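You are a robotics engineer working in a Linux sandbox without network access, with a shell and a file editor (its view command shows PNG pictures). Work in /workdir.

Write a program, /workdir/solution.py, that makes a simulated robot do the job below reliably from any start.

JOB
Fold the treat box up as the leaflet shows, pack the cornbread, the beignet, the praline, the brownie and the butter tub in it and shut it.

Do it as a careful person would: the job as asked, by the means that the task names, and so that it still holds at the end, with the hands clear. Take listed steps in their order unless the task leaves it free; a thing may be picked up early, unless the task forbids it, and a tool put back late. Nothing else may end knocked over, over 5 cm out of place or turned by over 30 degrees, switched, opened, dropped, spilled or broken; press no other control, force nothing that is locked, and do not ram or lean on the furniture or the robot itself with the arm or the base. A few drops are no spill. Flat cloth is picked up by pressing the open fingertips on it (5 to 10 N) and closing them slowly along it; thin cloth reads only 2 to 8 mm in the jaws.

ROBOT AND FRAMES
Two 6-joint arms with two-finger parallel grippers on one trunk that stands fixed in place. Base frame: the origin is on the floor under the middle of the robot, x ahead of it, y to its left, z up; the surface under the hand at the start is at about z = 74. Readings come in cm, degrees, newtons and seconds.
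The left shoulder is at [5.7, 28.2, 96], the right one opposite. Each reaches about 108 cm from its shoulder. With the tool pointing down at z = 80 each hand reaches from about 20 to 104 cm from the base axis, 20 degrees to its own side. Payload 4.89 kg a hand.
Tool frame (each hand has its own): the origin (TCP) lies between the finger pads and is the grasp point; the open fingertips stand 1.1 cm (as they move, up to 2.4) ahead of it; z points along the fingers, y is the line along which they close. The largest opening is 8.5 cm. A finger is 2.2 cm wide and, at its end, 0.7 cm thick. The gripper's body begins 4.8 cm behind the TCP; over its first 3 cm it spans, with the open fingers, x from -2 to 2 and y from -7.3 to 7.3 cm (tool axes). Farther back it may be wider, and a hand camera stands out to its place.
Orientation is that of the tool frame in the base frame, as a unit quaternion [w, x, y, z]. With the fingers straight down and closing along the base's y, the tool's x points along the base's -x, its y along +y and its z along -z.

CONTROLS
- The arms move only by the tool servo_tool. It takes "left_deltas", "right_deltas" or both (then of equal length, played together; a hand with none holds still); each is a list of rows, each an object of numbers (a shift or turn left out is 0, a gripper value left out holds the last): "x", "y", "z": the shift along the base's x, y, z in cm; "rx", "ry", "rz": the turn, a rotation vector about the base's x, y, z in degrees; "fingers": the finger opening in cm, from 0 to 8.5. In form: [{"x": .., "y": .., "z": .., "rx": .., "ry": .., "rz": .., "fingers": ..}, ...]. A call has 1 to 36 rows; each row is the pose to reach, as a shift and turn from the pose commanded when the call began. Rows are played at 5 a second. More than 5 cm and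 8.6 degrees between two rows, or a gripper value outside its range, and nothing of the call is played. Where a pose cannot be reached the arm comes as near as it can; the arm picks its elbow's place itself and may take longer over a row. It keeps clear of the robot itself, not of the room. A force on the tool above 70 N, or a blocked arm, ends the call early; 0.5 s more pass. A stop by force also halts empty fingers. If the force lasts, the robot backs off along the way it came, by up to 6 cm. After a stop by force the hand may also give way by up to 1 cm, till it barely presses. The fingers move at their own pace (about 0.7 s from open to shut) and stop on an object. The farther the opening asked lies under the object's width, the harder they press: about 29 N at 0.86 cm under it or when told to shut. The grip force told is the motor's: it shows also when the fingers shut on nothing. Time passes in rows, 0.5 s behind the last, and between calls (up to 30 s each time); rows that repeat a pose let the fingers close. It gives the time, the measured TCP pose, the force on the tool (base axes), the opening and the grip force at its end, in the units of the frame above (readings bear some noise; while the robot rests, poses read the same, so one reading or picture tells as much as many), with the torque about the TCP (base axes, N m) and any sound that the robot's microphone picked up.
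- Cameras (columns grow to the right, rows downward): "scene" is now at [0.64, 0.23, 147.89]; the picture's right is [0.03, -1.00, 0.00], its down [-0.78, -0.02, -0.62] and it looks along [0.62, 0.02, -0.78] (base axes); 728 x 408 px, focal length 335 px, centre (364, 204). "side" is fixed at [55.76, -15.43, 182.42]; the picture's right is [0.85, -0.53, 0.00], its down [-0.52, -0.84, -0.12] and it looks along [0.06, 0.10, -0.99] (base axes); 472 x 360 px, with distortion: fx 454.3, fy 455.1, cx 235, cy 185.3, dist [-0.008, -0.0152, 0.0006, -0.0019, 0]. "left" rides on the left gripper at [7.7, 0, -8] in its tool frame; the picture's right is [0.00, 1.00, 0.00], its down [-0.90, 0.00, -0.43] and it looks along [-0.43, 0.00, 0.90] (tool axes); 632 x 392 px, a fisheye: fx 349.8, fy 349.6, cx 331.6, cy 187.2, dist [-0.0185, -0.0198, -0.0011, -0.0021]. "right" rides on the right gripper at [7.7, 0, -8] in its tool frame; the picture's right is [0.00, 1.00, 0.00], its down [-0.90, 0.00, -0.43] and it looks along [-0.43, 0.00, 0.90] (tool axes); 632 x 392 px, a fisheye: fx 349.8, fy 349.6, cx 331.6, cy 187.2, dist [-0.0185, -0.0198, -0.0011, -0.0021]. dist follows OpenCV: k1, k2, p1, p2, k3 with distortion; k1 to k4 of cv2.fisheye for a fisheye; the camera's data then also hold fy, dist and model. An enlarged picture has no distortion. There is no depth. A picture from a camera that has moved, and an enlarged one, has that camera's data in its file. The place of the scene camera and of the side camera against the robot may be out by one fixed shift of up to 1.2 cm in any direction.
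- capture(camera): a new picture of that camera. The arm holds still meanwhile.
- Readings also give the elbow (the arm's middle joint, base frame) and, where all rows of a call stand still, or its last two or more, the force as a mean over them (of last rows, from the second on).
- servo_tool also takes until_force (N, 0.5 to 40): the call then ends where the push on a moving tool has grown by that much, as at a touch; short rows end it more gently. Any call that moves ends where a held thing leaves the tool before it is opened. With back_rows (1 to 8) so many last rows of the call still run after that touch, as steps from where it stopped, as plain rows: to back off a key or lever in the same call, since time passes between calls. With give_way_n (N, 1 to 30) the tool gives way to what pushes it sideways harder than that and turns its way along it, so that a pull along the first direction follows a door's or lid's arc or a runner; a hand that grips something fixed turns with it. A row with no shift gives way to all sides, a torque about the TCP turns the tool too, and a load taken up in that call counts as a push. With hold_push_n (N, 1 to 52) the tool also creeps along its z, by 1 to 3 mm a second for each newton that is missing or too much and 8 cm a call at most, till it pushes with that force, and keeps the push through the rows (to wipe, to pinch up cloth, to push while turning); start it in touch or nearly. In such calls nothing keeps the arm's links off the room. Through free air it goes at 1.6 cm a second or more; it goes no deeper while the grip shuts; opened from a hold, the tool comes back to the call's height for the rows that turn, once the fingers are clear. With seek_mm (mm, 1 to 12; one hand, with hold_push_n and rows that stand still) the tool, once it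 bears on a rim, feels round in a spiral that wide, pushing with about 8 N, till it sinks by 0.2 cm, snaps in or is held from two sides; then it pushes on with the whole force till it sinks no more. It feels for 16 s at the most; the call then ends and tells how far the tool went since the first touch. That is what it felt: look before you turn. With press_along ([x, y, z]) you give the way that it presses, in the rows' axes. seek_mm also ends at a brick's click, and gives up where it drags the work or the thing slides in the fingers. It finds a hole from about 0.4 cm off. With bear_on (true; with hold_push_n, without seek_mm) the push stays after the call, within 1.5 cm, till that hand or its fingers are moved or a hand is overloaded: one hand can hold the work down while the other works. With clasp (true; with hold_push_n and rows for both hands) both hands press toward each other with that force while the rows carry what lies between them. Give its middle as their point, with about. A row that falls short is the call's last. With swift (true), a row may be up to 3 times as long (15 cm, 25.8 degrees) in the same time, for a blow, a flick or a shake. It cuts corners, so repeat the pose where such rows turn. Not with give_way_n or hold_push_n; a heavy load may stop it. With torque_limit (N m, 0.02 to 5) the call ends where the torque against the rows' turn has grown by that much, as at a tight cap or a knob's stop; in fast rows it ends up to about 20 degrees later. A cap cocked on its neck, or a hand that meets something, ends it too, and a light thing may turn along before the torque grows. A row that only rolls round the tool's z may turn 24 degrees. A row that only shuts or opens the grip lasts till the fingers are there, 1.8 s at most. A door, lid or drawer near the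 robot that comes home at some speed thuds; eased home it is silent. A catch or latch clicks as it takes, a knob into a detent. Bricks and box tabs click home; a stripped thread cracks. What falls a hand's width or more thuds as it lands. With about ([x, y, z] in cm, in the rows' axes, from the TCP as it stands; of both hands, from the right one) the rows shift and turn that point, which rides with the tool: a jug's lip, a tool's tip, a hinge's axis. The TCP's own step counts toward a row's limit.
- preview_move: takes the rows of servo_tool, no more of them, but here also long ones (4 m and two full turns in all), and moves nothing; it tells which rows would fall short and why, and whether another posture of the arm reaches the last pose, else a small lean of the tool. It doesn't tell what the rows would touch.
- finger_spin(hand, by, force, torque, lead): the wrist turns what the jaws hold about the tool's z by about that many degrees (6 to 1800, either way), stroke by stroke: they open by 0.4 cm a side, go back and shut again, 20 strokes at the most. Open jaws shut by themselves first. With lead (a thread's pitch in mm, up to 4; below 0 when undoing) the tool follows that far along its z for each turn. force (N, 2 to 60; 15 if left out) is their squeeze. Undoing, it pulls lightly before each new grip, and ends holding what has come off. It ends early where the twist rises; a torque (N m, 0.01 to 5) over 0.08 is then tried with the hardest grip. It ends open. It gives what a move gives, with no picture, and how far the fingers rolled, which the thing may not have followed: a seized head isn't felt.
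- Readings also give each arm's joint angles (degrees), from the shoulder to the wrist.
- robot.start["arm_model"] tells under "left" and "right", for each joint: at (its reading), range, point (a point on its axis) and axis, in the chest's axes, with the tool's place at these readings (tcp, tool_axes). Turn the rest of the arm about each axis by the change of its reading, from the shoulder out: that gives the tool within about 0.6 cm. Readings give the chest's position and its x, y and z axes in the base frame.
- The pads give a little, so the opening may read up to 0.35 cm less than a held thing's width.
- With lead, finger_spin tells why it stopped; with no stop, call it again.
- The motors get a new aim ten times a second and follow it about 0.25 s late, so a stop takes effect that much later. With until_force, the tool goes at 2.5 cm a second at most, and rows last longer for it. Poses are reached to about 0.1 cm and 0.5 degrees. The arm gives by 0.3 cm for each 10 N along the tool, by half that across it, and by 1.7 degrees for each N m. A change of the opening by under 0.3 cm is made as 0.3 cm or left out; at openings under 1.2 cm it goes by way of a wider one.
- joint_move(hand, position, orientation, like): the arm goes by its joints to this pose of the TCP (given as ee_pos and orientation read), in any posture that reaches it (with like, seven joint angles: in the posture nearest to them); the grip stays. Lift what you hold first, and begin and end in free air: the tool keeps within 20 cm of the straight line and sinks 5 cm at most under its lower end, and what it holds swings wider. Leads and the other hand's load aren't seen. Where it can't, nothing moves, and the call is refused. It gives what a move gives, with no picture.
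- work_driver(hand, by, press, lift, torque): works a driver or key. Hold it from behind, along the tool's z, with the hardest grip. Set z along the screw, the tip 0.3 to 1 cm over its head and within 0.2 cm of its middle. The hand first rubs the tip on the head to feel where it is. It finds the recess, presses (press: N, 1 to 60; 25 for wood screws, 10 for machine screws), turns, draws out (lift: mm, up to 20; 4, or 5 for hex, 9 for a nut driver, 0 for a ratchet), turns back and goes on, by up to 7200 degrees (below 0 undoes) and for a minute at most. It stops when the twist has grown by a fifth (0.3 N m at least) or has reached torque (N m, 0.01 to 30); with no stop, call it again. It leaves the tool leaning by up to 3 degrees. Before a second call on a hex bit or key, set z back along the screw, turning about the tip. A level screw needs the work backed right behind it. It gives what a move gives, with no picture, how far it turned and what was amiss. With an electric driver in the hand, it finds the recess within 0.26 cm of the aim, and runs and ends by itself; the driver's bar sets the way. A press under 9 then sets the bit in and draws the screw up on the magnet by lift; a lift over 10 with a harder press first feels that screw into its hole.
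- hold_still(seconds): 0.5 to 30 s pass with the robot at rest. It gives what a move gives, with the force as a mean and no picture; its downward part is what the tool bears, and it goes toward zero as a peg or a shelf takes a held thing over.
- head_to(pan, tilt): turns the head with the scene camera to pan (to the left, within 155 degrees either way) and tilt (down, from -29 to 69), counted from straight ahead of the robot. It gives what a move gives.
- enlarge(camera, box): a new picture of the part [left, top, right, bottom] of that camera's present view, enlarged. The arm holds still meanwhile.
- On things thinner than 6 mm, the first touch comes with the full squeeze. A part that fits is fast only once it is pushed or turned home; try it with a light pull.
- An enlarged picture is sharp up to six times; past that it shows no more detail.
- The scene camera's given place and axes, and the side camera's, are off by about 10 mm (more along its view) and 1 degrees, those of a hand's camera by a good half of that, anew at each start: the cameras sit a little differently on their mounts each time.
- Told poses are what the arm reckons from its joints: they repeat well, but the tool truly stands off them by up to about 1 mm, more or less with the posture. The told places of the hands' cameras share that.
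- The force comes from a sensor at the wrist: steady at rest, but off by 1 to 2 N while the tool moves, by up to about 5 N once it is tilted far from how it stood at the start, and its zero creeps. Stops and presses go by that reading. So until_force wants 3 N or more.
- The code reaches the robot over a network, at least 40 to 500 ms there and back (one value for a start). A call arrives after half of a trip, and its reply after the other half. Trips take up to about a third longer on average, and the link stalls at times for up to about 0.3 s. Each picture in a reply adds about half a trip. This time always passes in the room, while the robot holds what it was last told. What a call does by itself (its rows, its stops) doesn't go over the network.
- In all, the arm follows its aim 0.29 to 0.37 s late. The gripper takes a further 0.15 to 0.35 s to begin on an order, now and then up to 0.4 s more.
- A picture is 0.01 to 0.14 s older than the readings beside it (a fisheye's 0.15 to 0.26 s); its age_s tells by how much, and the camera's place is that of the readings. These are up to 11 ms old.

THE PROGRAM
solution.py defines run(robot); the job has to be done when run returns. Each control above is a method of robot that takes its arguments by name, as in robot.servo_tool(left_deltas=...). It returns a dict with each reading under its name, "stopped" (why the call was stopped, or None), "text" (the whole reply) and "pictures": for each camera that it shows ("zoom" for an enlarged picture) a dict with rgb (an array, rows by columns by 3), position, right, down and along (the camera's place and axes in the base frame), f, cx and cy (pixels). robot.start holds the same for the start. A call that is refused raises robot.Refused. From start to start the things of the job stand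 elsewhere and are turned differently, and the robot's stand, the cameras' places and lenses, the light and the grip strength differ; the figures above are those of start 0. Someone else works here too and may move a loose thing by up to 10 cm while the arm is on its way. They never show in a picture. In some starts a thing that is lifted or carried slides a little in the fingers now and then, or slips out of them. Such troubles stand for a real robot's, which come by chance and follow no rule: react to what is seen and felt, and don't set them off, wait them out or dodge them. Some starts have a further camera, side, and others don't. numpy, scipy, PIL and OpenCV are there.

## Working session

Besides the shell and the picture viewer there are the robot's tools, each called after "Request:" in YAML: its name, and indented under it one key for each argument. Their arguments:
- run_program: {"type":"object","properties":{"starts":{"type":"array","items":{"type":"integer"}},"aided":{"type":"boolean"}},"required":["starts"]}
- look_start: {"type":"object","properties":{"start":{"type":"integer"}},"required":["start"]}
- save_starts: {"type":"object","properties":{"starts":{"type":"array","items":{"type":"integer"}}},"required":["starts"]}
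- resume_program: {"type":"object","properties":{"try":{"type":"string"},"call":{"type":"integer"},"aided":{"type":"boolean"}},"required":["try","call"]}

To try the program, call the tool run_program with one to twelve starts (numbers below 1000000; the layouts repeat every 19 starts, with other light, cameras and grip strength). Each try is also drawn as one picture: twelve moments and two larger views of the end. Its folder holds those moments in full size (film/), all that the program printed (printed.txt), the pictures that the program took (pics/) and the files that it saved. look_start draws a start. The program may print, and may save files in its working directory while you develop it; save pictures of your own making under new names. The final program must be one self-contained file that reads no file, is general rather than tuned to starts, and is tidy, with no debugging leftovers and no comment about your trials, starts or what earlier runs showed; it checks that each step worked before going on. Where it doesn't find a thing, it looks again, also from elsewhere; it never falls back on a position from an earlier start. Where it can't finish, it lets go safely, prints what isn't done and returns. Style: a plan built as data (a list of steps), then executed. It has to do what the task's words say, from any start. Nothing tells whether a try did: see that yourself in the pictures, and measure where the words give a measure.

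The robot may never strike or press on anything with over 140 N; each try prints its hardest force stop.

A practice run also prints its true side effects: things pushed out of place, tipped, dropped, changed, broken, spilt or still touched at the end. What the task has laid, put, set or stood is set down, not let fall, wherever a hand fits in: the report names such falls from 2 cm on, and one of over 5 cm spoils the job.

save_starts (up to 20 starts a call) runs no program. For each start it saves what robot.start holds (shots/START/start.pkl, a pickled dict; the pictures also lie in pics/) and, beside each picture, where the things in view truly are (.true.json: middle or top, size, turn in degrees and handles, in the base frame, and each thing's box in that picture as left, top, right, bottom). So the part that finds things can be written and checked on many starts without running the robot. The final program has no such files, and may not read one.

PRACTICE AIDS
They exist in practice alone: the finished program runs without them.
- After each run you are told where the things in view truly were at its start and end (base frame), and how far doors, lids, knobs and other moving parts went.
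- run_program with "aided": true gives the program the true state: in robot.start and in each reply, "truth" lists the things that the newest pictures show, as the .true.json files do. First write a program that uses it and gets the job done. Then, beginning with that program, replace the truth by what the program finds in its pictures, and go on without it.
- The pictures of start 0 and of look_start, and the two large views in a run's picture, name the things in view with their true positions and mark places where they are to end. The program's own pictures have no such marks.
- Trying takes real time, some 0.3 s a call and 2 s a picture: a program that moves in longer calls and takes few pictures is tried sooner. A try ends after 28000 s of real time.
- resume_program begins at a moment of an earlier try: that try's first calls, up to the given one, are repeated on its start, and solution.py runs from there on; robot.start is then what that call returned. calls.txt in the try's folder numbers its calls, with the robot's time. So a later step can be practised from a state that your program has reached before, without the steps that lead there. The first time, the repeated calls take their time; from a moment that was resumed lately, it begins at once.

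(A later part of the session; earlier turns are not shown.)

Request:
run_program:
  starts: [19,20,21,23,25,26,27,28]
  aided: true

```text
start 19: the program ran to its end; ended at 328 s after 178 calls; force stops 0; side effects: none; picture: runs/059_start19/film.png
truly, at the start (base frame, cm): treat box middle [77.2, -12.7, 74.1], turned -167.0 degrees; cornbread middle [38.9, 13.5, 75.9], turned -42.0 degrees; treat box inside top [77.3, -12.8, 74.2], turned -167.0 degrees; beignet middle [50.0, 1.9, 76.0], turned -43.0 degrees; praline middle [47.6, 16.3, 75.7], turned -26.0 degrees; brownie middle [44.4, 7.7, 75.8], turned -52.0 degrees; butter tub middle [53.1, 10.5, 75.9], turned -46.0 degrees; box leaflet middle [58.8, 30.4, 87.3], turned -45.0 degrees; treat box right side middle [66.2, -15.3, 74.1], turned to -0.0 degrees (shut 90.0, open 0.0); treat box right back ear middle [68.6, -25.1, 74.1], turned to 0.0 degrees (shut 90.0, open 0.0); teal cutting board middle [47.3, 10.5, 74.4], turned -46.0 degrees; treat box right front ear middle [63.9, -5.4, 74.1], turned to -0.0 degrees (shut 90.0, open 0.0); treat box right lid wing middle [71.9, -34.9, 74.1], turned to 0.0 degrees (shut 90.0, open 0.0); treat box inner wall middle [73.5, 2.9, 74.1], turned to -0.0 degrees (shut 90.0, open 0.0); treat box back wall middle [79.6, -22.6, 74.1], turned to -0.0 degrees (shut 90.0, open 0.0); treat box front wall middle [74.9, -2.8, 74.1], turned to -0.0 degrees (shut 90.0, open 0.0)
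truly, at the end (base frame, cm): treat box middle [73.7, -12.8, 74.1], turned -137.0 degrees; cornbread middle [79.1, -13.7, 75.3], turned -47.0 degrees; treat box inside top [73.8, -12.9, 74.2], turned -137.0 degrees; beignet middle [74.3, -18.1, 75.4], turned -47.0 degrees; praline middle [68.9, -14.9, 75.1], turned -47.0 degrees; brownie middle [75.9, -8.2, 75.2], turned -47.0 degrees; butter tub middle [72.5, -11.4, 75.3], turned -57.0 degrees; treat box back wall middle [80.6, -20.2, 74.1], turned to 0.0 degrees (shut 90.0, open 0.0); treat box left side middle [81.9, -5.0, 74.1], turned to 0.1 degrees (shut 90.0, open 0.0); treat box right side middle [65.4, -20.5, 74.1], turned to 0.0 degrees (shut 90.0, open 0.0); treat box front wall middle [66.7, -5.4, 74.1], turned to 0.0 degrees (shut 90.0, open 0.0); treat box left back ear middle [88.8, -12.4, 74.1], turned to 0.0 degrees (shut 90.0, open 0.0); treat box right back ear middle [72.4, -27.9, 74.1], turned to 0.0 degrees (shut 90.0, open 0.0); treat box wall top middle [64.7, -3.2, 74.1], turned to 1.1 degrees (shut 90.0, open 0.0); treat box left front ear middle [75.0, 2.3, 74.1], turned to 0.1 degrees (shut 90.0, open 0.0); treat box right front ear middle [58.5, -13.1, 74.1], turned to 0.1 degrees (shut 90.0, open 0.0)
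truly, parts that move: treat box right side turns from 90 (shut) to 0 (open) degrees: -0 at the start, -0 to -0 on the way, 0 at the end; treat box right back ear turns from 90 (shut) to 0 (open) degrees: 0 at the start, 0 to 0 on the way, 0 at the end; treat box right front ear turns from 90 (shut) to 0 (open) degrees: -0 at the start, -0 to 0.1 on the way, 0.1 at the end; treat box right lid wing turns from 90 (shut) to 0 (open) degrees: 0 at the start, 0 to 0.4 on the way, 0.4 at the end; treat box inner wall turns from 90 (shut) to 0 (open) degrees: -0 at the start, -0 to -0 on the way, -0 at the end; treat box back wall turns from 90 (shut) to 0 (open) degrees: -0 at the start, -0.1 to -0 on the way, 0 at the end; treat box front wall turns from 90 (shut) to 0 (open) degrees: -0 at the start, -0 to -0 on the way, 0 at the end; treat box lid turns from 90 (shut) to 0 (open) degrees: -0 at the start, -0 to 0.1 on the way, -0 at the end
0 find the table, the cutting board  #0 t0
   survey [0.11 0.05]+0.3 m0.98 box [ 16.6  -44.24] -32 board [ 0.01 -0.33]-0.1
1 slide the blank to where both hand #25 t38
   goal [ 14.   -41.62] 0
   saw [0.12 0.02]-0.4 m0.93/764
   off goal [ 0.28 -0.4 ]-6.6
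   saw [ 0.08 -0.  ]+0.2 m0.96/778
2 pack the cornbread #53 t109
   hover [0.22 0.07]+0.1 right score1.2 turn0 lean0 open6.4
   grip 4.35 reads 4.48 3.0N
   put [0.03 0.13 1.3 ] tilt 0 age 0
3 pack the beignet #71 t142
   hover [-0.    0.18]+7.7 left score1.2 turn0 lean0 open6.5
   grip 4.23 reads 4.37 3.5N
  no clear way for the arms
   put [-3.96 31.28  2.  ] tilt 0 age 0
   hover [-0.1   0.08]-2.3 left score1.2 turn180 lean0 open6.5
   grip 4.23 reads 4.37 3.7N
   put [-0.07 -0.07  1.4 ] tilt 0 age 0
4 pack the praline #117 t220
   hover [-0.02  0.17]+3.9 left score1.2 turn270 lean0 open6.1
   grip 4.05 reads 4.14 3.7N
   put [-0.27 -0.1   1.1 ] tilt 0 age 0
5 pack the brownie #132 t248
   hover [0.   0.13]+0.0 left score1.2 turn0 lean0 open6.0
   grip 3.84 reads 3.76 2.6N
   put [-0.08 -0.    1.2 ] tilt 0 age 0
6 pack the butter tub #151 t285
   hover [-0.    0.02]-34.3 left score1.2 turn45 lean0 open6.3
   grip 4.25 reads 4.45 3.7N
   put [ 0.   -0.01  1.3 ] tilt 0 age 0
7 over #173 t323
ALL DONE t328

start 20: the program ran to its end; ended at 322 s after 152 calls; force stops 0; side effects: none; picture: runs/059_start20/film.png
truly, at the start (base frame, cm): treat box middle [37.8, -20.0, 74.1], turned -152.0 degrees; cornbread middle [26.6, 19.6, 75.9], turned -82.0 degrees; treat box inside top [37.9, -20.1, 74.2], turned -152.0 degrees; beignet middle [27.7, 3.7, 76.0], turned -83.0 degrees; praline middle [35.0, 16.2, 75.7], turned -66.0 degrees; brownie middle [27.1, 11.6, 75.8], turned -92.0 degrees; butter tub middle [35.6, 8.2, 75.9], turned -86.0 degrees; box leaflet middle [52.8, 21.6, 87.3], turned -88.0 degrees; treat box left back ear middle [52.5, -23.6, 74.1], turned to 0.0 degrees (shut 90.0, open 0.0); treat box left side middle [47.8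, -14.7, 74.1], turned to -0.0 degrees (shut 90.0, open 0.0); treat box left lid wing middle [56.5, -33.1, 74.1], turned to 0.0 degrees (shut 90.0, open 0.0); treat box back wall middle [42.6, -29.0, 74.1], turned to 0.0 degrees (shut 90.0, open 0.0); treat box left front ear middle [43.1, -5.7, 74.1], turned to -0.0 degrees (shut 90.0, open 0.0); teal cutting board middle [31.1, 11.9, 74.4], turned -86.0 degrees; treat box lid middle [47.2, -37.6, 74.1], turned to 0.0 degrees (shut 90.0, open 0.0); treat box front wall middle [33.1, -11.0, 74.1], turned to -0.0 degrees (shut 90.0, open 0.0)
truly, at the end (base frame, cm): treat box middle [38.4, -23.7, 74.1], turned -177.0 degrees; cornbread middle [41.7, -27.7, 75.3], turned -87.0 degrees; treat box inside top [38.4, -23.8, 74.2], turned -177.0 degrees; beignet middle [35.3, -28.0, 75.4], turned -86.0 degrees; praline middle [33.6, -22.0, 75.1], turned -79.0 degrees; brownie middle [43.1, -21.6, 75.2], turned -87.0 degrees; butter tub middle [38.3, -21.8, 75.3], turned -107.0 degrees; treat box back wall middle [38.9, -33.9, 74.1], turned to 0.0 degrees (shut 90.0, open 0.0); treat box left back ear middle [50.1, -33.2, 74.1], turned to 0.0 degrees (shut 90.0, open 0.0); treat box left side middle [49.7, -23.2, 74.1], turned to 0.0 degrees (shut 90.0, open 0.0); treat box right back ear middle [27.6, -34.3, 74.1], turned to 0.0 degrees (shut 90.0, open 0.0); treat box lid middle [39.3, -43.7, 74.1], turned to -0.0 degrees (shut 90.0, open 0.0); treat box right side middle [27.1, -24.3, 74.1], turned to 0.1 degrees (shut 90.0, open 0.0); treat box front wall middle [37.9, -13.5, 74.1], turned to 0.0 degrees (shut 90.0, open 0.0); treat box left lid wing middle [49.7, -43.5, 74.1], turned to 0.2 degrees (shut 90.0, open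 0.0); treat box left front ear middle [49.1, -13.0, 74.1], turned to 0.1 degrees (shut 90.0, open 0.0)
truly, parts that move: treat box left back ear turns from 90 (shut) to 0 (open) degrees: 0 at the start, 0 to 0 on the way, 0 at the end; treat box left side turns from 90 (shut) to 0 (open) degrees: -0 at the start, -0 to 0.1 on the way, 0 at the end; treat box left lid wing turns from 90 (shut) to 0 (open) degrees: 0 at the start, 0 to 0.2 on the way, 0.2 at the end; treat box back wall turns from 90 (shut) to 0 (open) degrees: 0 at the start, -0.1 to 0 on the way, 0 at the end; treat box left front ear turns from 90 (shut) to 0 (open) degrees: -0 at the start, -0 to 0.1 on the way, 0.1 at the end; treat box lid turns from 90 (shut) to 0 (open) degrees: 0 at the start, 0 to 0.1 on the way, -0 at the end; treat box front wall turns from 90 (shut) to 0 (open) degrees: -0 at the start, -0 to -0 on the way, 0 at the end; treat box lid flap turns from 90 (shut) to 0 (open) degrees: -0 at the start, -0 to 0.1 on the way, 0.1 at the end
0 find the table, the cutting board  #0 t0
   survey [-0.02  0.1 ]-0.3 m0.99 box [ 18.42 -41.39] 28 board [ 0.07 -0.11]-0.2
1 slide the blank to where both hand #25 t47
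   goal [ 18.5  -45.09] 0
   saw [-0.07  0.06]-0.3 m1.00/704
   off goal [0.93 0.17]+7.2
   saw [-0.17  0.1 ]-0.4 m0.96/694
2 pack the cornbread #53 t124
   hover [-0.09 -0.19]-0.1 left score1.2 turn90 lean0 open6.4
   grip 4.35 reads 4.49 2.5N
   put [ 0.08 -0.04  1.3 ] tilt 0 age 0
3 pack the beignet #71 t161
   hover [-0.13 -0.14]-5.4 left score1.2 turn90 lean0 open6.5
   grip 4.34 reads 4.39 4.1N
   put [ 0.08 -0.05  1.4 ] tilt 0 age 0
4 pack the praline #90 t200
   hover [-0.27 -0.09]-9.8 left score1.2 turn0 lean0 open6.1
   grip 4.05 reads 4.37 6.9N
   put [ 0.2  -0.03  1.1 ] tilt 0 age 0
5 pack the brownie #107 t236
   hover [-0.17 -0.23]-0.6 left score1.2 turn0 lean0 open6.0
   ! 114 ['stopped in row 5 (left hand): the held thing left the tool; the commanded pose is now the ']
   ! 119 ['stopped in row 5 (left hand): the held thing left the tool; the commanded pose is now the ']
   grip 3.73 reads 3.79 1.9N
   put [ 0.21 -0.06  1.2 ] tilt 0 age 0
6 pack the butter tub #132 t283
   hover [-0.13 -0.22]+4.7 left score1.2 turn15 lean0 open6.3
   grip 4.25 reads 4.49 2.9N
   put [ 0.15 -0.04  1.3 ] tilt 0 age 0
7 over #147 t314
ALL DONE t320

start 21: the program ran to its end; ended at 179 s after 84 calls; force stops 4, the hardest at 99 N; side effects: none; picture: runs/059_start21/film.png
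truly, at the start (base frame, cm): treat box middle [31.5, -30.3, 74.1], turned -177.0 degrees; cornbread middle [26.6, 13.5, 75.9], turned -84.0 degrees; treat box inside top [31.5, -30.4, 74.2], turned -177.0 degrees; beignet middle [27.1, -2.5, 76.0], turned -85.0 degrees; praline middle [34.9, 9.7, 75.7], turned -68.0 degrees; brownie middle [26.9, 5.5, 75.8], turned -94.0 degrees; butter tub middle [35.2, 1.7, 75.9], turned -88.0 degrees; box leaflet middle [51.9, 10.5, 87.3], turned -90.0 degrees; treat box left back ear middle [43.3, -39.7, 74.1], turned to 0.0 degrees (shut 90.0, open 0.0); treat box left lid wing middle [43.0, -50.0, 74.1], turned to 0.0 degrees (shut 90.0, open 0.0); treat box left side middle [42.8, -29.6, 74.1], turned to -0.0 degrees (shut 90.0, open 0.0); door lever middle [67.2, 56.1, 102.1], turned to -0.0 degrees (shut 0.0, open 40.0); treat box left front ear middle [42.1, -19.5, 74.1], turned to -0.0 degrees (shut 90.0, open 0.0); teal cutting board middle [30.9, 5.6, 74.4], turned -88.0 degrees; treat box back wall middle [32.1, -40.5, 74.1], turned to -0.0 degrees (shut 90.0, open 0.0); treat box lid middle [32.7, -50.2, 74.1], turned to 0.0 degrees (shut 90.0, open 0.0)
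truly, at the end (base frame, cm): treat box middle [40.4, -39.5, 74.1], turned -159.0 degrees; cornbread middle [26.6, 13.5, 75.9], turned -84.0 degrees; treat box inside top [40.4, -39.6, 74.2], turned -159.0 degrees; beignet middle [27.1, -2.5, 76.0], turned -85.0 degrees; praline middle [34.9, 9.7, 75.7], turned -68.0 degrees; brownie middle [26.9, 5.5, 75.8], turned -94.0 degrees; butter tub middle [35.2, 1.7, 75.9], turned -88.0 degrees; treat box front wall middle [36.8, -30.0, 74.1], turned to 0.0 degrees (shut 90.0, open 0.0); treat box wall top middle [35.7, -27.3, 74.1], turned to 0.4 degrees (shut 90.0, open 0.0); treat box right back ear middle [33.4, -53.0, 74.1], turned to 0.2 degrees (shut 90.0, open 0.0); treat box back wall middle [44.0, -49.0, 74.1], turned to -0.1 degrees (shut 90.0, open 0.0); treat box inner wall middle [34.7, -24.5, 74.1], turned to 0.0 degrees (shut 90.0, open 0.0); treat box right lid wing middle [37.9, -62.2, 74.1], turned to 0.6 degrees (shut 90.0, open 0.0); treat box left front ear middle [47.3, -26.0, 74.1], turned to 0.0 degrees (shut 90.0, open 0.0); treat box lid middle [47.4, -58.2, 74.1], turned to 0.1 degrees (shut 90.0, open 0.0); treat box left side middle [50.9, -35.5, 74.1], turned to 0.2 degrees (shut 90.0, open 0.0)
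truly, parts that move: treat box left back ear turns from 90 (shut) to 0 (open) degrees: 0 at the start, 0 to 0.2 on the way, 0.2 at the end; treat box left lid wing turns from 90 (shut) to 0 (open) degrees: 0 at the start, 0 to 0.9 on the way, 0.9 at the end; treat box left side turns from 90 (shut) to 0 (open) degrees: -0 at the start, -0 to 0.2 on the way, 0.2 at the end; door lever turns from 0 (shut) to 40 (open) degrees: -0 at the start, -0 to -0 on the way, -0 at the end; treat box left front ear turns from 90 (shut) to 0 (open) degrees: -0 at the start, -0 to -0 on the way, 0 at the end; treat box back wall turns from 90 (shut) to 0 (open) degrees: -0 at the start, -0.2 to -0 on the way, -0.1 at the end; treat box lid turns from 90 (shut) to 0 (open) degrees: 0 at the start, 0 to 0.1 on the way, 0.1 at the end; treat box lid flap turns from 90 (shut) to 0 (open) degrees: 0 at the start, 0 to 0.3 on the way, 0.3 at the end
0 find the table, the cutting board  #0 t0
   survey [0.01 0.12]+0.5 m0.95 box [  7.91 -31.49] -3 board [ 0.08 -0.32]-0.4
1 slide the blank to where both hand #25 t40
   goal [ 17.   -42.71] 20
   ! 34 ['stopped in row 27 (right hand): the force on the tool passed its limit at 87 N (the readings are from after th', 'stopped in row 27 (right hand): the force on the tool passed its limit at 87 N (the readin']
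  a move ended early (stopped in row 27 (right hand): the force on the tool passed its limit at 87 N (the readings are from after the stop); the commanded pose is now the measured one)
   saw [0.13 0.13]-0.0 m0.95/646
   off goal [-1.58  4.59]-11.2
   ! 56 ['stopped in row 12 (right hand): the force on the tool passed its limit at 85 N (the readings are from after th', 'stopped in row 12 (right hand): the force on the tool passed its limit at 85 N (the readin']
  a move ended early (stopped in row 12 (right hand): the force on the tool passed its limit at 85 N (the readings are from after the stop); the commanded pose is now the measured one)
   ! 58 ['stopped in row 4 (right hand): the force on the tool passed its limit at 99 N (the readings are from after the', 'stopped in row 4 (right hand): the force on the tool passed its limit at 99 N (the reading']
   saw [0.08 0.08]-0.2 m0.96/769
   off goal [-0.82  2.15]-6.3
   ! 72 ['stopped in row 8 (right hand): the force on the tool passed its limit at 84 N (the readings are from after the', 'stopped in row 8 (right hand): the force on the tool passed its limit at 84 N (the reading']
  a move ended early (stopped in row 8 (right hand): the force on the tool passed its limit at 84 N (the readings are from after the stop); the commanded pose is now the measured one)
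   saw [0.1  0.09]-0.1 m1.00/823
   off goal [-0.71  1.45]-5.2
GAVE UP
   ! 79 ['left hand out of reach, approached as far as the arm can: row 2 (row 2: joint 3 at its end (1 is at the should']
   ! 80 ['left hand out of reach, approached as far as the arm can: row 2 (row 2: joint 3 at its end (1 is at the should']
  a move ended early (out of reach)
   ! 81 ['left hand out of reach, approached as far as the arm can: row 1 (row 1: joint 3 at its end (1 is at the should']
   ! 82 ['left hand out of reach, approached as far as the arm can: row 2 (row 2: joint 3 at its end (1 is at the should']
  the hands could not back off: a move ended early (out of reach)

start 23: the program ran to its end; ended at 266 s after 147 calls; force stops 0; side effects: none; picture: runs/059_start23/film.png
truly, at the start (base frame, cm): treat box middle [46.2, -26.1, 74.1], turned 169.0 degrees; cornbread middle [31.0, 19.3, 75.9], turned -86.0 degrees; treat box inside top [46.1, -26.2, 74.2], turned 169.0 degrees; beignet middle [30.9, 3.3, 76.0], turned -87.0 degrees; praline middle [39.1, 15.2, 75.7], turned -70.0 degrees; brownie middle [30.9, 11.3, 75.8], turned -96.0 degrees; butter tub middle [39.1, 7.2, 75.9], turned -90.0 degrees; treat box front wall middle [48.2, -16.2, 74.1], turned to -0.0 degrees (shut 90.0, open 0.0); treat box left front ear middle [59.2, -18.4, 74.1], turned to -0.0 degrees (shut 90.0, open 0.0); treat box wall top middle [48.7, -13.3, 74.1], turned to -0.0 degrees (shut 90.0, open 0.0); treat box inner wall middle [49.3, -10.4, 74.1], turned to -0.0 degrees (shut 90.0, open 0.0); treat box left side middle [57.2, -28.4, 74.1], turned to -0.0 degrees (shut 90.0, open 0.0); box leaflet middle [56.6, 14.4, 87.3], turned -89.0 degrees; treat box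 right front ear middle [37.1, -13.9, 74.1], turned to -0.0 degrees (shut 90.0, open 0.0); treat box right side middle [35.1, -23.9, 74.1], turned to -0.0 degrees (shut 90.0, open 0.0); treat box back wall middle [44.1, -36.1, 74.1], turned to -0.0 degrees (shut 90.0, open 0.0)
truly, at the end (base frame, cm): treat box middle [42.0, -27.0, 74.1], turned 177.0 degrees; cornbread middle [45.0, -31.7, 75.3], turned -92.0 degrees; treat box inside top [42.0, -27.2, 74.2], turned 177.0 degrees; beignet middle [38.6, -31.1, 75.4], turned -92.0 degrees; praline middle [37.4, -25.0, 75.1], turned -92.0 degrees; brownie middle [46.9, -25.6, 75.2], turned -93.0 degrees; butter tub middle [42.2, -25.4, 75.3], turned -133.0 degrees; treat box back wall middle [41.6, -37.2, 74.1], turned to 0.0 degrees (shut 90.0, open 0.0); treat box left side middle [53.3, -27.5, 74.1], turned to 0.0 degrees (shut 90.0, open 0.0); treat box right side middle [30.7, -26.6, 74.1], turned to 0.0 degrees (shut 90.0, open 0.0); treat box front wall middle [42.5, -16.9, 74.1], turned to 0.0 degrees (shut 90.0, open 0.0); treat box left back ear middle [52.8, -37.6, 74.1], turned to 0.0 degrees (shut 90.0, open 0.0); treat box right back ear middle [30.3, -36.6, 74.1], turned to 0.0 degrees (shut 90.0, open 0.0); treat box wall top middle [42.6, -13.9, 74.1], turned to 1.1 degrees (shut 90.0, open 0.0); treat box left front ear middle [53.7, -17.4, 74.1], turned to 0.0 degrees (shut 90.0, open 0.0); treat box right front ear middle [31.2, -16.4, 74.1], turned to 0.0 degrees (shut 90.0, open 0.0)
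truly, parts that move: treat box front wall turns from 90 (shut) to 0 (open) degrees: -0 at the start, -0 to -0 on the way, 0 at the end; treat box left front ear turns from 90 (shut) to 0 (open) degrees: -0 at the start, -0 to -0 on the way, 0 at the end; treat box wall top turns from 90 (shut) to 0 (open) degrees: -0 at the start, -0 to 1.2 on the way, 1.1 at the end; treat box inner wall turns from 90 (shut) to 0 (open) degrees: -0 at the start, -0 to -0 on the way, -0 at the end; treat box left side turns from 90 (shut) to 0 (open) degrees: -0 at the start, -0 to -0 on the way, 0 at the end; treat box right front ear turns from 90 (shut) to 0 (open) degrees: -0 at the start, -0 to -0 on the way, 0 at the end; treat box right side turns from 90 (shut) to 0 (open) degrees: -0 at the start, -0 to -0 on the way, 0 at the end; treat box back wall turns from 90 (shut) to 0 (open) degrees: -0 at the start, -0.1 to -0 on the way, 0 at the end
0 find the table, the cutting board  #0 t0
   survey [-0.03 -0.23]-0.5 m0.99 box [ 22.06 -40.33] -11 board ?
1 slide the blank to where both hand #25 t41
   goal [ 17.   -41.27] 0
   saw [-0.01 -0.19]+0.4 m0.96/670
2 pack the cornbread #39 t72
   hover [ 0.26 -0.08]-0.2 left score1.2 turn90 lean0 open6.4
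   grip 4.35 reads 4.48 3.6N
   put [0.01 0.13 1.3 ] tilt 0 age 0
3 pack the beignet #57 t104
   hover [0.15 0.01]-2.9 left score1.2 turn90 lean0 open6.5
   grip 4.23 reads 4.37 3.7N
   put [0.   0.14 1.4 ] tilt 0 age 0
4 pack the praline #80 t145
   hover [-0.03 -0.05]-5.0 left score1.2 turn0 lean0 open6.1
   grip 4.05 reads 4.17 3.3N
   put [0.08 0.13 1.1 ] tilt 0 age 0
5 pack the brownie #95 t173
   hover [ 0.07 -0.09]-0.3 left score1.2 turn0 lean0 open6.0
   ! 110 ['stopped in row 5 (left hand): the held thing left the tool; the commanded pose is now the ']
   grip 3.51 reads 3.47 3.4N
   put [ 0.1  -0.04  1.2 ] tilt 0 age 0
6 pack the butter tub #127 t228
   hover [ 0.18 -0.12]+9.5 right score1.2 turn210 lean0 open6.3
   grip 4.25 reads 4.45 8.7N
   put [ 0.14 -0.05  1.3 ] tilt 0 age 0
7 over #142 t259
ALL DONE t265

start 25: the program ran to its end; ended at 300 s after 155 calls; force stops 0; side effects: none; picture: runs/059_start25/film.png
truly, at the start (base frame, cm): treat box middle [37.9, -25.4, 74.1], turned -162.0 degrees; cornbread middle [32.2, 21.2, 75.9], turned -84.0 degrees; treat box inside top [37.9, -25.5, 74.2], turned -162.0 degrees; beignet middle [32.6, 5.2, 76.0], turned -85.0 degrees; praline middle [40.5, 17.4, 75.7], turned -68.0 degrees; brownie middle [32.4, 13.2, 75.8], turned -94.0 degrees; butter tub middle [40.7, 9.4, 75.9], turned -88.0 degrees; box leaflet middle [57.6, 15.7, 87.3], turned -91.0 degrees; treat box left side middle [48.6, -21.9, 74.1], turned to -0.0 degrees (shut 90.0, open 0.0); treat box left back ear middle [51.8, -31.5, 74.1], turned to 0.0 degrees (shut 90.0, open 0.0); treat box left front ear middle [45.4, -12.2, 74.1], turned to -0.0 degrees (shut 90.0, open 0.0); teal cutting board middle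 [36.4, 13.3, 74.4], turned -88.0 degrees; treat box left lid wing middle [54.1, -41.5, 74.1], turned to 0.0 degrees (shut 90.0, open 0.0); treat box back wall middle [41.1, -35.1, 74.1], turned to -0.0 degrees (shut 90.0, open 0.0); treat box front wall middle [34.7, -15.8, 74.1], turned to -0.0 degrees (shut 90.0, open 0.0); treat box wall top middle [33.8, -13.0, 74.1], turned to -0.0 degrees (shut 90.0, open 0.0)
truly, at the end (base frame, cm): treat box middle [41.0, -25.5, 74.1], turned -179.0 degrees; cornbread middle [44.0, -29.9, 75.3], turned -90.0 degrees; treat box inside top [41.0, -25.6, 74.2], turned -179.0 degrees; beignet middle [37.7, -30.0, 75.4], turned -87.0 degrees; praline middle [36.3, -23.9, 75.1], turned -89.0 degrees; brownie middle [45.7, -23.7, 75.2], turned -89.0 degrees; butter tub middle [41.0, -23.8, 75.3], turned -117.0 degrees; treat box back wall middle [41.2, -35.7, 74.1], turned to 0.0 degrees (shut 90.0, open 0.0); treat box left back ear middle [52.5, -35.3, 74.1], turned to 0.0 degrees (shut 90.0, open 0.0); treat box left side middle [52.3, -25.2, 74.1], turned to 0.0 degrees (shut 90.0, open 0.0); treat box right back ear middle [30.0, -35.9, 74.1], turned to 0.0 degrees (shut 90.0, open 0.0); treat box lid middle [41.5, -45.5, 74.1], turned to -0.0 degrees (shut 90.0, open 0.0); treat box right side middle [29.7, -25.8, 74.1], turned to 0.0 degrees (shut 90.0, open 0.0); treat box front wall middle [40.8, -15.3, 74.1], turned to 0.0 degrees (shut 90.0, open 0.0); treat box left lid wing middle [51.8, -45.6, 74.1], turned to 0.2 degrees (shut 90.0, open 0.0); treat box left front ear middle [52.0, -15.1, 74.1], turned to 0.1 degrees (shut 90.0, open 0.0)
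truly, parts that move: treat box left side turns from 90 (shut) to 0 (open) degrees: -0 at the start, -0 to 0.1 on the way, 0 at the end; treat box left back ear turns from 90 (shut) to 0 (open) degrees: 0 at the start, 0 to 0 on the way, 0 at the end; treat box left front ear turns from 90 (shut) to 0 (open) degrees: -0 at the start, -0 to 0.1 on the way, 0.1 at the end; treat box left lid wing turns from 90 (shut) to 0 (open) degrees: 0 at the start, 0 to 0.2 on the way, 0.2 at the end; treat box back wall turns from 90 (shut) to 0 (open) degrees: -0 at the start, -0.1 to -0 on the way, 0 at the end; treat box front wall turns from 90 (shut) to 0 (open) degrees: -0 at the start, -0 to -0 on the way, 0 at the end; treat box wall top turns from 90 (shut) to 0 (open) degrees: -0 at the start, -0 to 0.6 on the way, 0.6 at the end; treat box lid turns from 90 (shut) to 0 (open) degrees: 0 at the start, 0 to 0.1 on the way, -0 at the end
0 find the table, the cutting board  #0 t0
   survey [-0.17 -0.09]+0.2 m0.91 box [ 13.76 -41.27] 19 board [ 0.25 -0.28]-0.5
1 slide the blank to where both hand #25 t43
   goal [ 17.   -41.27] 0
   saw [-0.11 -0.1 ]-0.4 m0.98/709
   off goal [-0.51 -0.06]+4.9
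   saw [-0.11 -0.08]+0.1 m0.98/716
2 pack the cornbread #53 t111
   hover [ 0.2  -0.13]-0.6 left score1.2 turn90 lean0 open6.4
   ! 63 ['stopped in row 5 (left hand): the held thing left the tool; the commanded pose is now the ']
   grip 4.13 reads 4.23 2.2N
   put [-0.07  0.12  1.3 ] tilt 0 age 0
3 pack the beignet #82 t163
   hover [ 0.1  -0.09]-2.7 left score1.2 turn90 lean0 open6.5
   grip 4.34 reads 4.41 2.3N
   put [-0.07  0.15  1.4 ] tilt 0 age 0
4 pack the praline #101 t198
   hover [-0.12 -0.15]-5.6 left score1.2 turn0 lean0 open6.1
   grip 4.05 reads 4.20 3.8N
   put [ 0.19 -0.08  1.1 ] tilt 0 age 0
5 pack the brownie #116 t228
   hover [ 0.03 -0.16]+0.0 left score1.2 turn0 lean0 open6.0
   grip 3.84 reads 3.75 2.5N
   put [ 0.09 -0.06  1.2 ] tilt 0 age 0
6 pack the butter tub #135 t264
   hover [ 0.01 -0.12]-1.3 left score1.2 turn30 lean0 open6.3
   grip 4.25 reads 4.44 6.1N
   put [ 0.14 -0.07  1.3 ] tilt 0 age 0
7 over #150 t293
ALL DONE t299

start 26: the program ran to its end; ended at 285 s after 148 calls; force stops 0; side effects: none; picture: runs/059_start26/film.png
truly, at the start (base frame, cm): treat box middle [46.2, -25.0, 74.1], turned 163.0 degrees; cornbread middle [31.4, 21.5, 75.9], turned -84.0 degrees; treat box inside top [46.1, -25.1, 74.2], turned 163.0 degrees; beignet middle [32.0, 5.5, 76.0], turned -85.0 degrees; praline middle [39.8, 17.8, 75.7], turned -68.0 degrees; brownie middle [31.7, 13.5, 75.8], turned -94.0 degrees; butter tub middle [40.1, 9.8, 75.9], turned -88.0 degrees; box leaflet middle [56.9, 15.5, 87.3], turned -90.0 degrees; treat box front wall middle [49.2, -15.3, 74.1], turned to -0.0 degrees (shut 90.0, open 0.0); treat box wall top middle [50.1, -12.5, 74.1], turned to -0.0 degrees (shut 90.0, open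 0.0); treat box left front ear middle [60.0, -18.7, 74.1], turned to -0.0 degrees (shut 90.0, open 0.0); treat box inner wall middle [51.0, -9.8, 74.1], turned to -0.0 degrees (shut 90.0, open 0.0); treat box left side middle [56.9, -28.4, 74.1], turned to -0.0 degrees (shut 90.0, open 0.0); treat box right front ear middle [38.5, -12.0, 74.1], turned to -0.0 degrees (shut 90.0, open 0.0); teal cutting board middle [35.7, 13.6, 74.4], turned -88.0 degrees; treat box right side middle [35.4, -21.6, 74.1], turned to -0.0 degrees (shut 90.0, open 0.0)
truly, at the end (base frame, cm): treat box middle [41.5, -25.9, 74.1], turned 179.0 degrees; cornbread middle [44.7, -30.2, 75.3], turned -92.0 degrees; treat box inside top [41.5, -26.0, 74.2], turned 179.0 degrees; beignet middle [38.4, -30.0, 75.4], turned -90.0 degrees; praline middle [36.8, -23.9, 75.1], turned -91.0 degrees; brownie middle [46.5, -24.1, 75.2], turned -92.0 degrees; butter tub middle [41.6, -23.9, 75.3], turned -114.0 degrees; treat box back wall middle [41.3, -36.0, 74.1], turned to 0.0 degrees (shut 90.0, open 0.0); treat box left back ear middle [52.6, -36.2, 74.1], turned to 0.0 degrees (shut 90.0, open 0.0); treat box left side middle [52.8, -26.1, 74.1], turned to 0.0 degrees (shut 90.0, open 0.0); treat box lid middle [41.1, -45.8, 74.1], turned to -0.0 degrees (shut 90.0, open 0.0); treat box right back ear middle [30.0, -35.7, 74.1], turned to 0.0 degrees (shut 90.0, open 0.0); treat box right side middle [30.2, -25.6, 74.1], turned to 0.0 degrees (shut 90.0, open 0.0); treat box front wall middle [41.8, -15.7, 74.1], turned to 0.0 degrees (shut 90.0, open 0.0); treat box left lid wing middle [51.4, -46.4, 74.1], turned to 0.2 degrees (shut 90.0, open 0.0); treat box left front ear middle [53.0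, -16.0, 74.1], turned to 0.0 degrees (shut 90.0, open 0.0)
truly, parts that move: treat box front wall turns from 90 (shut) to 0 (open) degrees: -0 at the start, -0 to -0 on the way, 0 at the end; treat box wall top turns from 90 (shut) to 0 (open) degrees: -0 at the start, -0 to 0.6 on the way, 0.6 at the end; treat box left front ear turns from 90 (shut) to 0 (open) degrees: -0 at the start, -0 to -0 on the way, 0 at the end; treat box inner wall turns from 90 (shut) to 0 (open) degrees: -0 at the start, -0 to -0 on the way, 0 at the end; treat box left side turns from 90 (shut) to 0 (open) degrees: -0 at the start, -0 to -0 on the way, 0 at the end; treat box right front ear turns from 90 (shut) to 0 (open) degrees: -0 at the start, -0 to 0.1 on the way, 0.1 at the end; treat box right side turns from 90 (shut) to 0 (open) degrees: -0 at the start, -0 to -0 on the way, 0 at the end; treat box left lid wing turns from 90 (shut) to 0 (open) degrees: 0 at the start, 0 to 0.2 on the way, 0.2 at the end
0 find the table, the cutting board  #0 t0
   survey [ 0.03 -0.01]-0.5 m1.00 box [ 21.91 -40.36] -17 board [ 0.3 -0.1]+0.3
1 slide the blank to where both hand #25 t42
   goal [ 17.   -41.27] 0
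   saw [0.07 0.02]+0.2 m1.00/769
   off goal [1.96 0.32]-6.6
   saw [0.1  0.07]-0.4 m1.00/978
2 pack the cornbread #53 t102
   hover [-0.02  0.08]+0.1 left score1.2 turn90 lean0 open6.4
   grip 4.35 reads 4.49 3.7N
   put [ 0.01 -0.09  1.3 ] tilt 0 age 0
3 pack the beignet #71 t136
   hover [0.05 0.12]+8.5 left score1.2 turn270 lean0 open6.5
   grip 4.23 reads 4.37 4.0N
   put [-0.    0.25  1.4 ] tilt 0 age 0
4 pack the praline #94 t181
   hover [-0.09  0.1 ]-6.9 left score1.2 turn0 lean0 open6.1
   grip 4.05 reads 4.20 4.8N
   put [-0.1  -0.03  1.1 ] tilt 0 age 0
5 pack the brownie #109 t215
   hover [ 0.01 -0.04]-0.2 left score1.2 turn0 lean0 open6.0
   grip 3.84 reads 3.72 2.2N
   put [0.11 0.   1.2 ] tilt 0 age 0
6 pack the butter tub #128 t250
   hover [-0.03 -0.01]+7.2 left score1.2 turn15 lean0 open6.3
   grip 4.25 reads 4.44 5.6N
   put [-0.05  0.08  1.3 ] tilt 0 age 0
7 over #143 t279
ALL DONE t284

start 27: the program ran to its end; ended at 303 s after 162 calls; force stops 0; side effects: treat cornbread broken; picture: runs/059_start27/film.png
truly, at the start (base frame, cm): treat box middle [35.7, -15.6, 74.1], turned -165.0 degrees; cornbread middle [35.5, 17.1, 75.9], turned 97.0 degrees; treat box inside top [35.7, -15.7, 74.2], turned -165.0 degrees; beignet middle [34.7, 33.1, 76.0], turned 96.0 degrees; praline middle [27.1, 20.7, 75.7], turned 113.0 degrees; brownie middle [35.1, 25.1, 75.8], turned 87.0 degrees; butter tub middle [26.7, 28.7, 75.9], turned 93.0 degrees; door lever middle [67.2, 71.1, 102.1], turned to -0.0 degrees (shut 0.0, open 40.0); treat box left side middle [46.6, -12.6, 74.1], turned to -0.0 degrees (shut 90.0, open 0.0); treat box left back ear middle [49.2, -22.4, 74.1], turned to 0.0 degrees (shut 90.0, open 0.0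); treat box left front ear middle [43.9, -2.8, 74.1], turned to -0.0 degrees (shut 90.0, open 0.0); box leaflet middle [51.9, 25.5, 87.3], turned -90.0 degrees; treat box left lid wing middle [51.0, -32.5, 74.1], turned to 0.0 degrees (shut 90.0, open 0.0); treat box back wall middle [38.3, -25.4, 74.1], turned to -0.0 degrees (shut 90.0, open 0.0); treat box front wall middle [33.0, -5.7, 74.1], turned to -0.0 degrees (shut 90.0, open 0.0); treat box wall top middle [32.2, -2.9, 74.1], turned to -0.0 degrees (shut 90.0, open 0.0)
truly, at the end (base frame, cm): treat box middle [36.7, -16.3, 74.1], turned -178.0 degrees; cornbread middle [39.8, -20.6, 75.3], turned 91.0 degrees; treat box inside top [36.7, -16.4, 74.2], turned -178.0 degrees; beignet middle [33.4, -20.9, 75.4], turned 1.0 degrees; praline middle [32.1, -14.7, 75.1], turned 90.0 degrees; brownie middle [41.5, -14.4, 75.2], turned 92.0 degrees; butter tub middle [36.7, -14.5, 75.3], turned 55.0 degrees; treat box back wall middle [37.0, -26.5, 74.1], turned to 0.0 degrees (shut 90.0, open 0.0); treat box left back ear middle [48.2, -26.1, 74.1], turned to 0.0 degrees (shut 90.0, open 0.0); treat box left side middle [48.0, -16.0, 74.1], turned to 0.0 degrees (shut 90.0, open 0.0); treat box right back ear middle [25.7, -26.7, 74.1], turned to 0.0 degrees (shut 90.0, open 0.0); treat box lid middle [37.2, -36.3, 74.1], turned to -0.0 degrees (shut 90.0, open 0.0); treat box right side middle [25.4, -16.6, 74.1], turned to 0.0 degrees (shut 90.0, open 0.0); treat box front wall middle [36.4, -6.1, 74.1], turned to 0.0 degrees (shut 90.0, open 0.0); treat box left lid wing middle [47.6, -36.3, 74.1], turned to 0.2 degrees (shut 90.0, open 0.0); treat box left front ear middle [47.7, -5.9, 74.1], turned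 to 0.1 degrees (shut 90.0, open 0.0)
truly, parts that move: door lever turns from 0 (shut) to 40 (open) degrees: -0 at the start, -0 to -0 on the way, -0 at the end; treat box left side turns from 90 (shut) to 0 (open) degrees: -0 at the start, -0 to 0.1 on the way, 0 at the end; treat box left back ear turns from 90 (shut) to 0 (open) degrees: 0 at the start, 0 to 0 on the way, 0 at the end; treat box left front ear turns from 90 (shut) to 0 (open) degrees: -0 at the start, -0 to 0.1 on the way, 0.1 at the end; treat box left lid wing turns from 90 (shut) to 0 (open) degrees: 0 at the start, 0 to 0.2 on the way, 0.2 at the end; treat box back wall turns from 90 (shut) to 0 (open) degrees: -0 at the start, -0.1 to -0 on the way, 0 at the end; treat box front wall turns from 90 (shut) to 0 (open) degrees: -0 at the start, -0 to -0 on the way, 0 at the end; treat box wall top turns from 90 (shut) to 0 (open) degrees: -0 at the start, -0 to 0.7 on the way, 0.7 at the end
0 find the table, the cutting board  #0 t0
   survey [-0.2  -0.01]+0.1 m1.00 box [ 16.18 -40.55] 15 board [-0.39  0.22]-0.7
1 slide the blank to where both hand #25 t41
   goal [ 17.   -41.27] 0
   saw [-0.17 -0.06]-0.3 m1.00/826
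   off goal [0.22 0.11]+5.1
   saw [-0.14 -0.13]-0.6 m1.00/1004
2 pack the cornbread #53 t100
   hover [-0.05  0.13]-0.2 left score1.2 turn90 lean0 open6.4
   ! 63 ['stopped in row 5 (left hand): the held thing left the tool; the commanded pose is now the ']
   ! 72 ['stopped in row 5 (left hand): the held thing left the tool; the commanded pose is now the ']
   grip 3.91 reads 4.01 3.8N
   put [0.04 0.06 1.3 ] tilt 0 age 0
3 pack the beignet #89 t161
   hover [-0.16  0.1 ]+1.9 left score1.2 turn180 lean0 open6.5
   grip 4.45 reads 4.56 3.4N
   put [-0.07 -0.18  1.4 ] tilt 0 age 0
4 pack the praline #104 t192
   hover [0.08 0.42]+4.1 right score1.2 turn0 lean0 open6.1
   grip 4.05 reads 4.20 5.4N
   put [ 0.33 -0.    1.1 ] tilt 0 age 0
5 pack the brownie #119 t224
   hover [0.   0.29]-0.5 right score1.2 turn0 lean0 open6.0
   grip 3.73 reads 3.76 2.1N
   put [0.24 0.06 1.2 ] tilt 0 age 0
6 pack the butter tub #142 t266
   hover [-0.05  0.31]+5.6 right score1.2 turn30 lean0 open6.3
   grip 4.25 reads 4.48 5.3N
   put [0.19 0.08 1.3 ] tilt 0 age 0
7 over #157 t295
ALL DONE t303

start 28: the program ran to its end; ended at 270 s after 147 calls; force stops 0; side effects: none; picture: runs/059_start28/film.png
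truly, at the start (base frame, cm): treat box middle [50.1, -17.3, 74.1], turned 165.0 degrees; cornbread middle [32.6, 32.5, 75.9], turned -87.0 degrees; treat box inside top [50.0, -17.4, 74.2], turned 165.0 degrees; beignet middle [32.5, 16.5, 76.0], turned -88.0 degrees; praline middle [40.8, 28.4, 75.7], turned -71.0 degrees; brownie middle [32.6, 24.5, 75.8], turned -97.0 degrees; butter tub middle [40.7, 20.4, 75.9], turned -91.0 degrees; door lever middle [72.2, 71.1, 102.1], turned to -0.0 degrees (shut 0.0, open 40.0); treat box front wall middle [52.8, -7.5, 74.1], turned to -0.0 degrees (shut 90.0, open 0.0); treat box wall top middle [53.6, -4.7, 74.1], turned to -0.0 degrees (shut 90.0, open 0.0); treat box inner wall middle [54.3, -1.9, 74.1], turned to -0.0 degrees (shut 90.0, open 0.0); treat box left front ear middle [63.6, -10.6, 74.1], turned to -0.0 degrees (shut 90.0, open 0.0); treat box left side middle [61.0, -20.4, 74.1], turned to -0.0 degrees (shut 90.0, open 0.0); treat box right front ear middle [41.9, -4.5, 74.1], turned to -0.0 degrees (shut 90.0, open 0.0); treat box right side middle [39.2, -14.3, 74.1], turned to -0.0 degrees (shut 90.0, open 0.0); treat box back wall middle [47.4, -27.1, 74.1], turned to -0.0 degrees (shut 90.0, open 0.0)
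truly, at the end (base frame, cm): treat box middle [42.1, -15.5, 74.1], turned 178.0 degrees; cornbread middle [45.1, -19.9, 75.3], turned -92.0 degrees; treat box inside top [42.1, -15.6, 74.2], turned 178.0 degrees; beignet middle [38.5, -19.6, 75.4], turned -92.0 degrees; praline middle [37.5, -13.5, 75.1], turned -92.0 degrees; brownie middle [47.0, -13.8, 75.2], turned -92.0 degrees; butter tub middle [42.2, -13.7, 75.3], turned -115.0 degrees; treat box back wall middle [41.7, -25.7, 74.1], turned to 0.0 degrees (shut 90.0, open 0.0); treat box left back ear middle [53.0, -26.0, 74.1], turned to 0.0 degrees (shut 90.0, open 0.0); treat box left side middle [53.4, -15.9, 74.1], turned to 0.0 degrees (shut 90.0, open 0.0); treat box lid middle [41.3, -35.5, 74.1], turned to -0.0 degrees (shut 90.0, open 0.0); treat box right back ear middle [30.5, -25.2, 74.1], turned to 0.0 degrees (shut 90.0, open 0.0); treat box right side middle [30.8, -15.1, 74.1], turned to 0.0 degrees (shut 90.0, open 0.0); treat box front wall middle [42.5, -5.3, 74.1], turned to 0.0 degrees (shut 90.0, open 0.0); treat box left lid wing middle [51.7, -36.2, 74.1], turned to 0.1 degrees (shut 90.0, open 0.0); treat box left front ear middle [53.8, -5.8, 74.1], turned to 0.1 degrees (shut 90.0, open 0.0)
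truly, parts that move: door lever turns from 0 (shut) to 40 (open) degrees: -0 at the start, -0 to -0 on the way, -0 at the end; treat box front wall turns from 90 (shut) to 0 (open) degrees: -0 at the start, -0 to -0 on the way, 0 at the end; treat box wall top turns from 90 (shut) to 0 (open) degrees: -0 at the start, -0 to 0.5 on the way, 0.5 at the end; treat box inner wall turns from 90 (shut) to 0 (open) degrees: -0 at the start, -0 to -0 on the way, 0 at the end; treat box left front ear turns from 90 (shut) to 0 (open) degrees: -0 at the start, -0 to 0.1 on the way, 0.1 at the end; treat box left side turns from 90 (shut) to 0 (open) degrees: -0 at the start, -0 to -0 on the way, 0 at the end; treat box right front ear turns from 90 (shut) to 0 (open) degrees: -0 at the start, -0 to 0.1 on the way, 0.1 at the end; treat box right side turns from 90 (shut) to 0 (open) degrees: -0 at the start, -0 to -0 on the way, 0 at the end
0 find the table, the cutting board  #0 t0
   survey [-0.1  -0.02]-0.6 m1.00 box [ 25.81 -43.03] -15 board ?
1 slide the blank to where both hand #25 t39
   goal [ 17.   -41.27] 0
   saw [-0.1   0.03]-0.4 m1.00/668
2 pack the cornbread #39 t70
   hover [-0.1  -0.01]+0.4 right score1.2 turn90 lean0 open6.4
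   grip 4.35 reads 4.49 4.2N
   put [ 0.08 -0.1   1.3 ] tilt 0 age 0
3 pack the beignet #57 t103
   hover [-0.11 -0.1 ]-2.5 left score1.2 turn90 lean0 open6.5
   ! 72 ['stopped in row 5 (left hand): the held thing left the tool; the commanded pose is now the ']
   grip 4.01 reads 4.12 4.5N
   put [-0.12 -0.08  1.4 ] tilt 0 age 0
4 pack the praline #89 t158
   hover [-0.19 -0.03]-6.4 right score1.2 turn0 lean0 open6.1
   grip 4.05 reads 4.32 5.9N
   put [ 0.17 -0.07  1.1 ] tilt 0 age 0
5 pack the brownie #104 t189
   hover [ 0.05 -0.2 ]+0.0 left score1.2 turn180 lean0 open6.0
   grip 3.73 reads 3.68 3.3N
   put [0.18 0.02 1.2 ] tilt 0 age 0
6 pack the butter tub #127 t231
   hover [-0.04 -0.07]+37.7 right score1.2 turn345 lean0 open6.3
   grip 4.25 reads 4.44 4.8N
   put [ 0.13 -0.08  1.3 ] tilt 0 age 0
7 over #142 t263
ALL DONE t270
```

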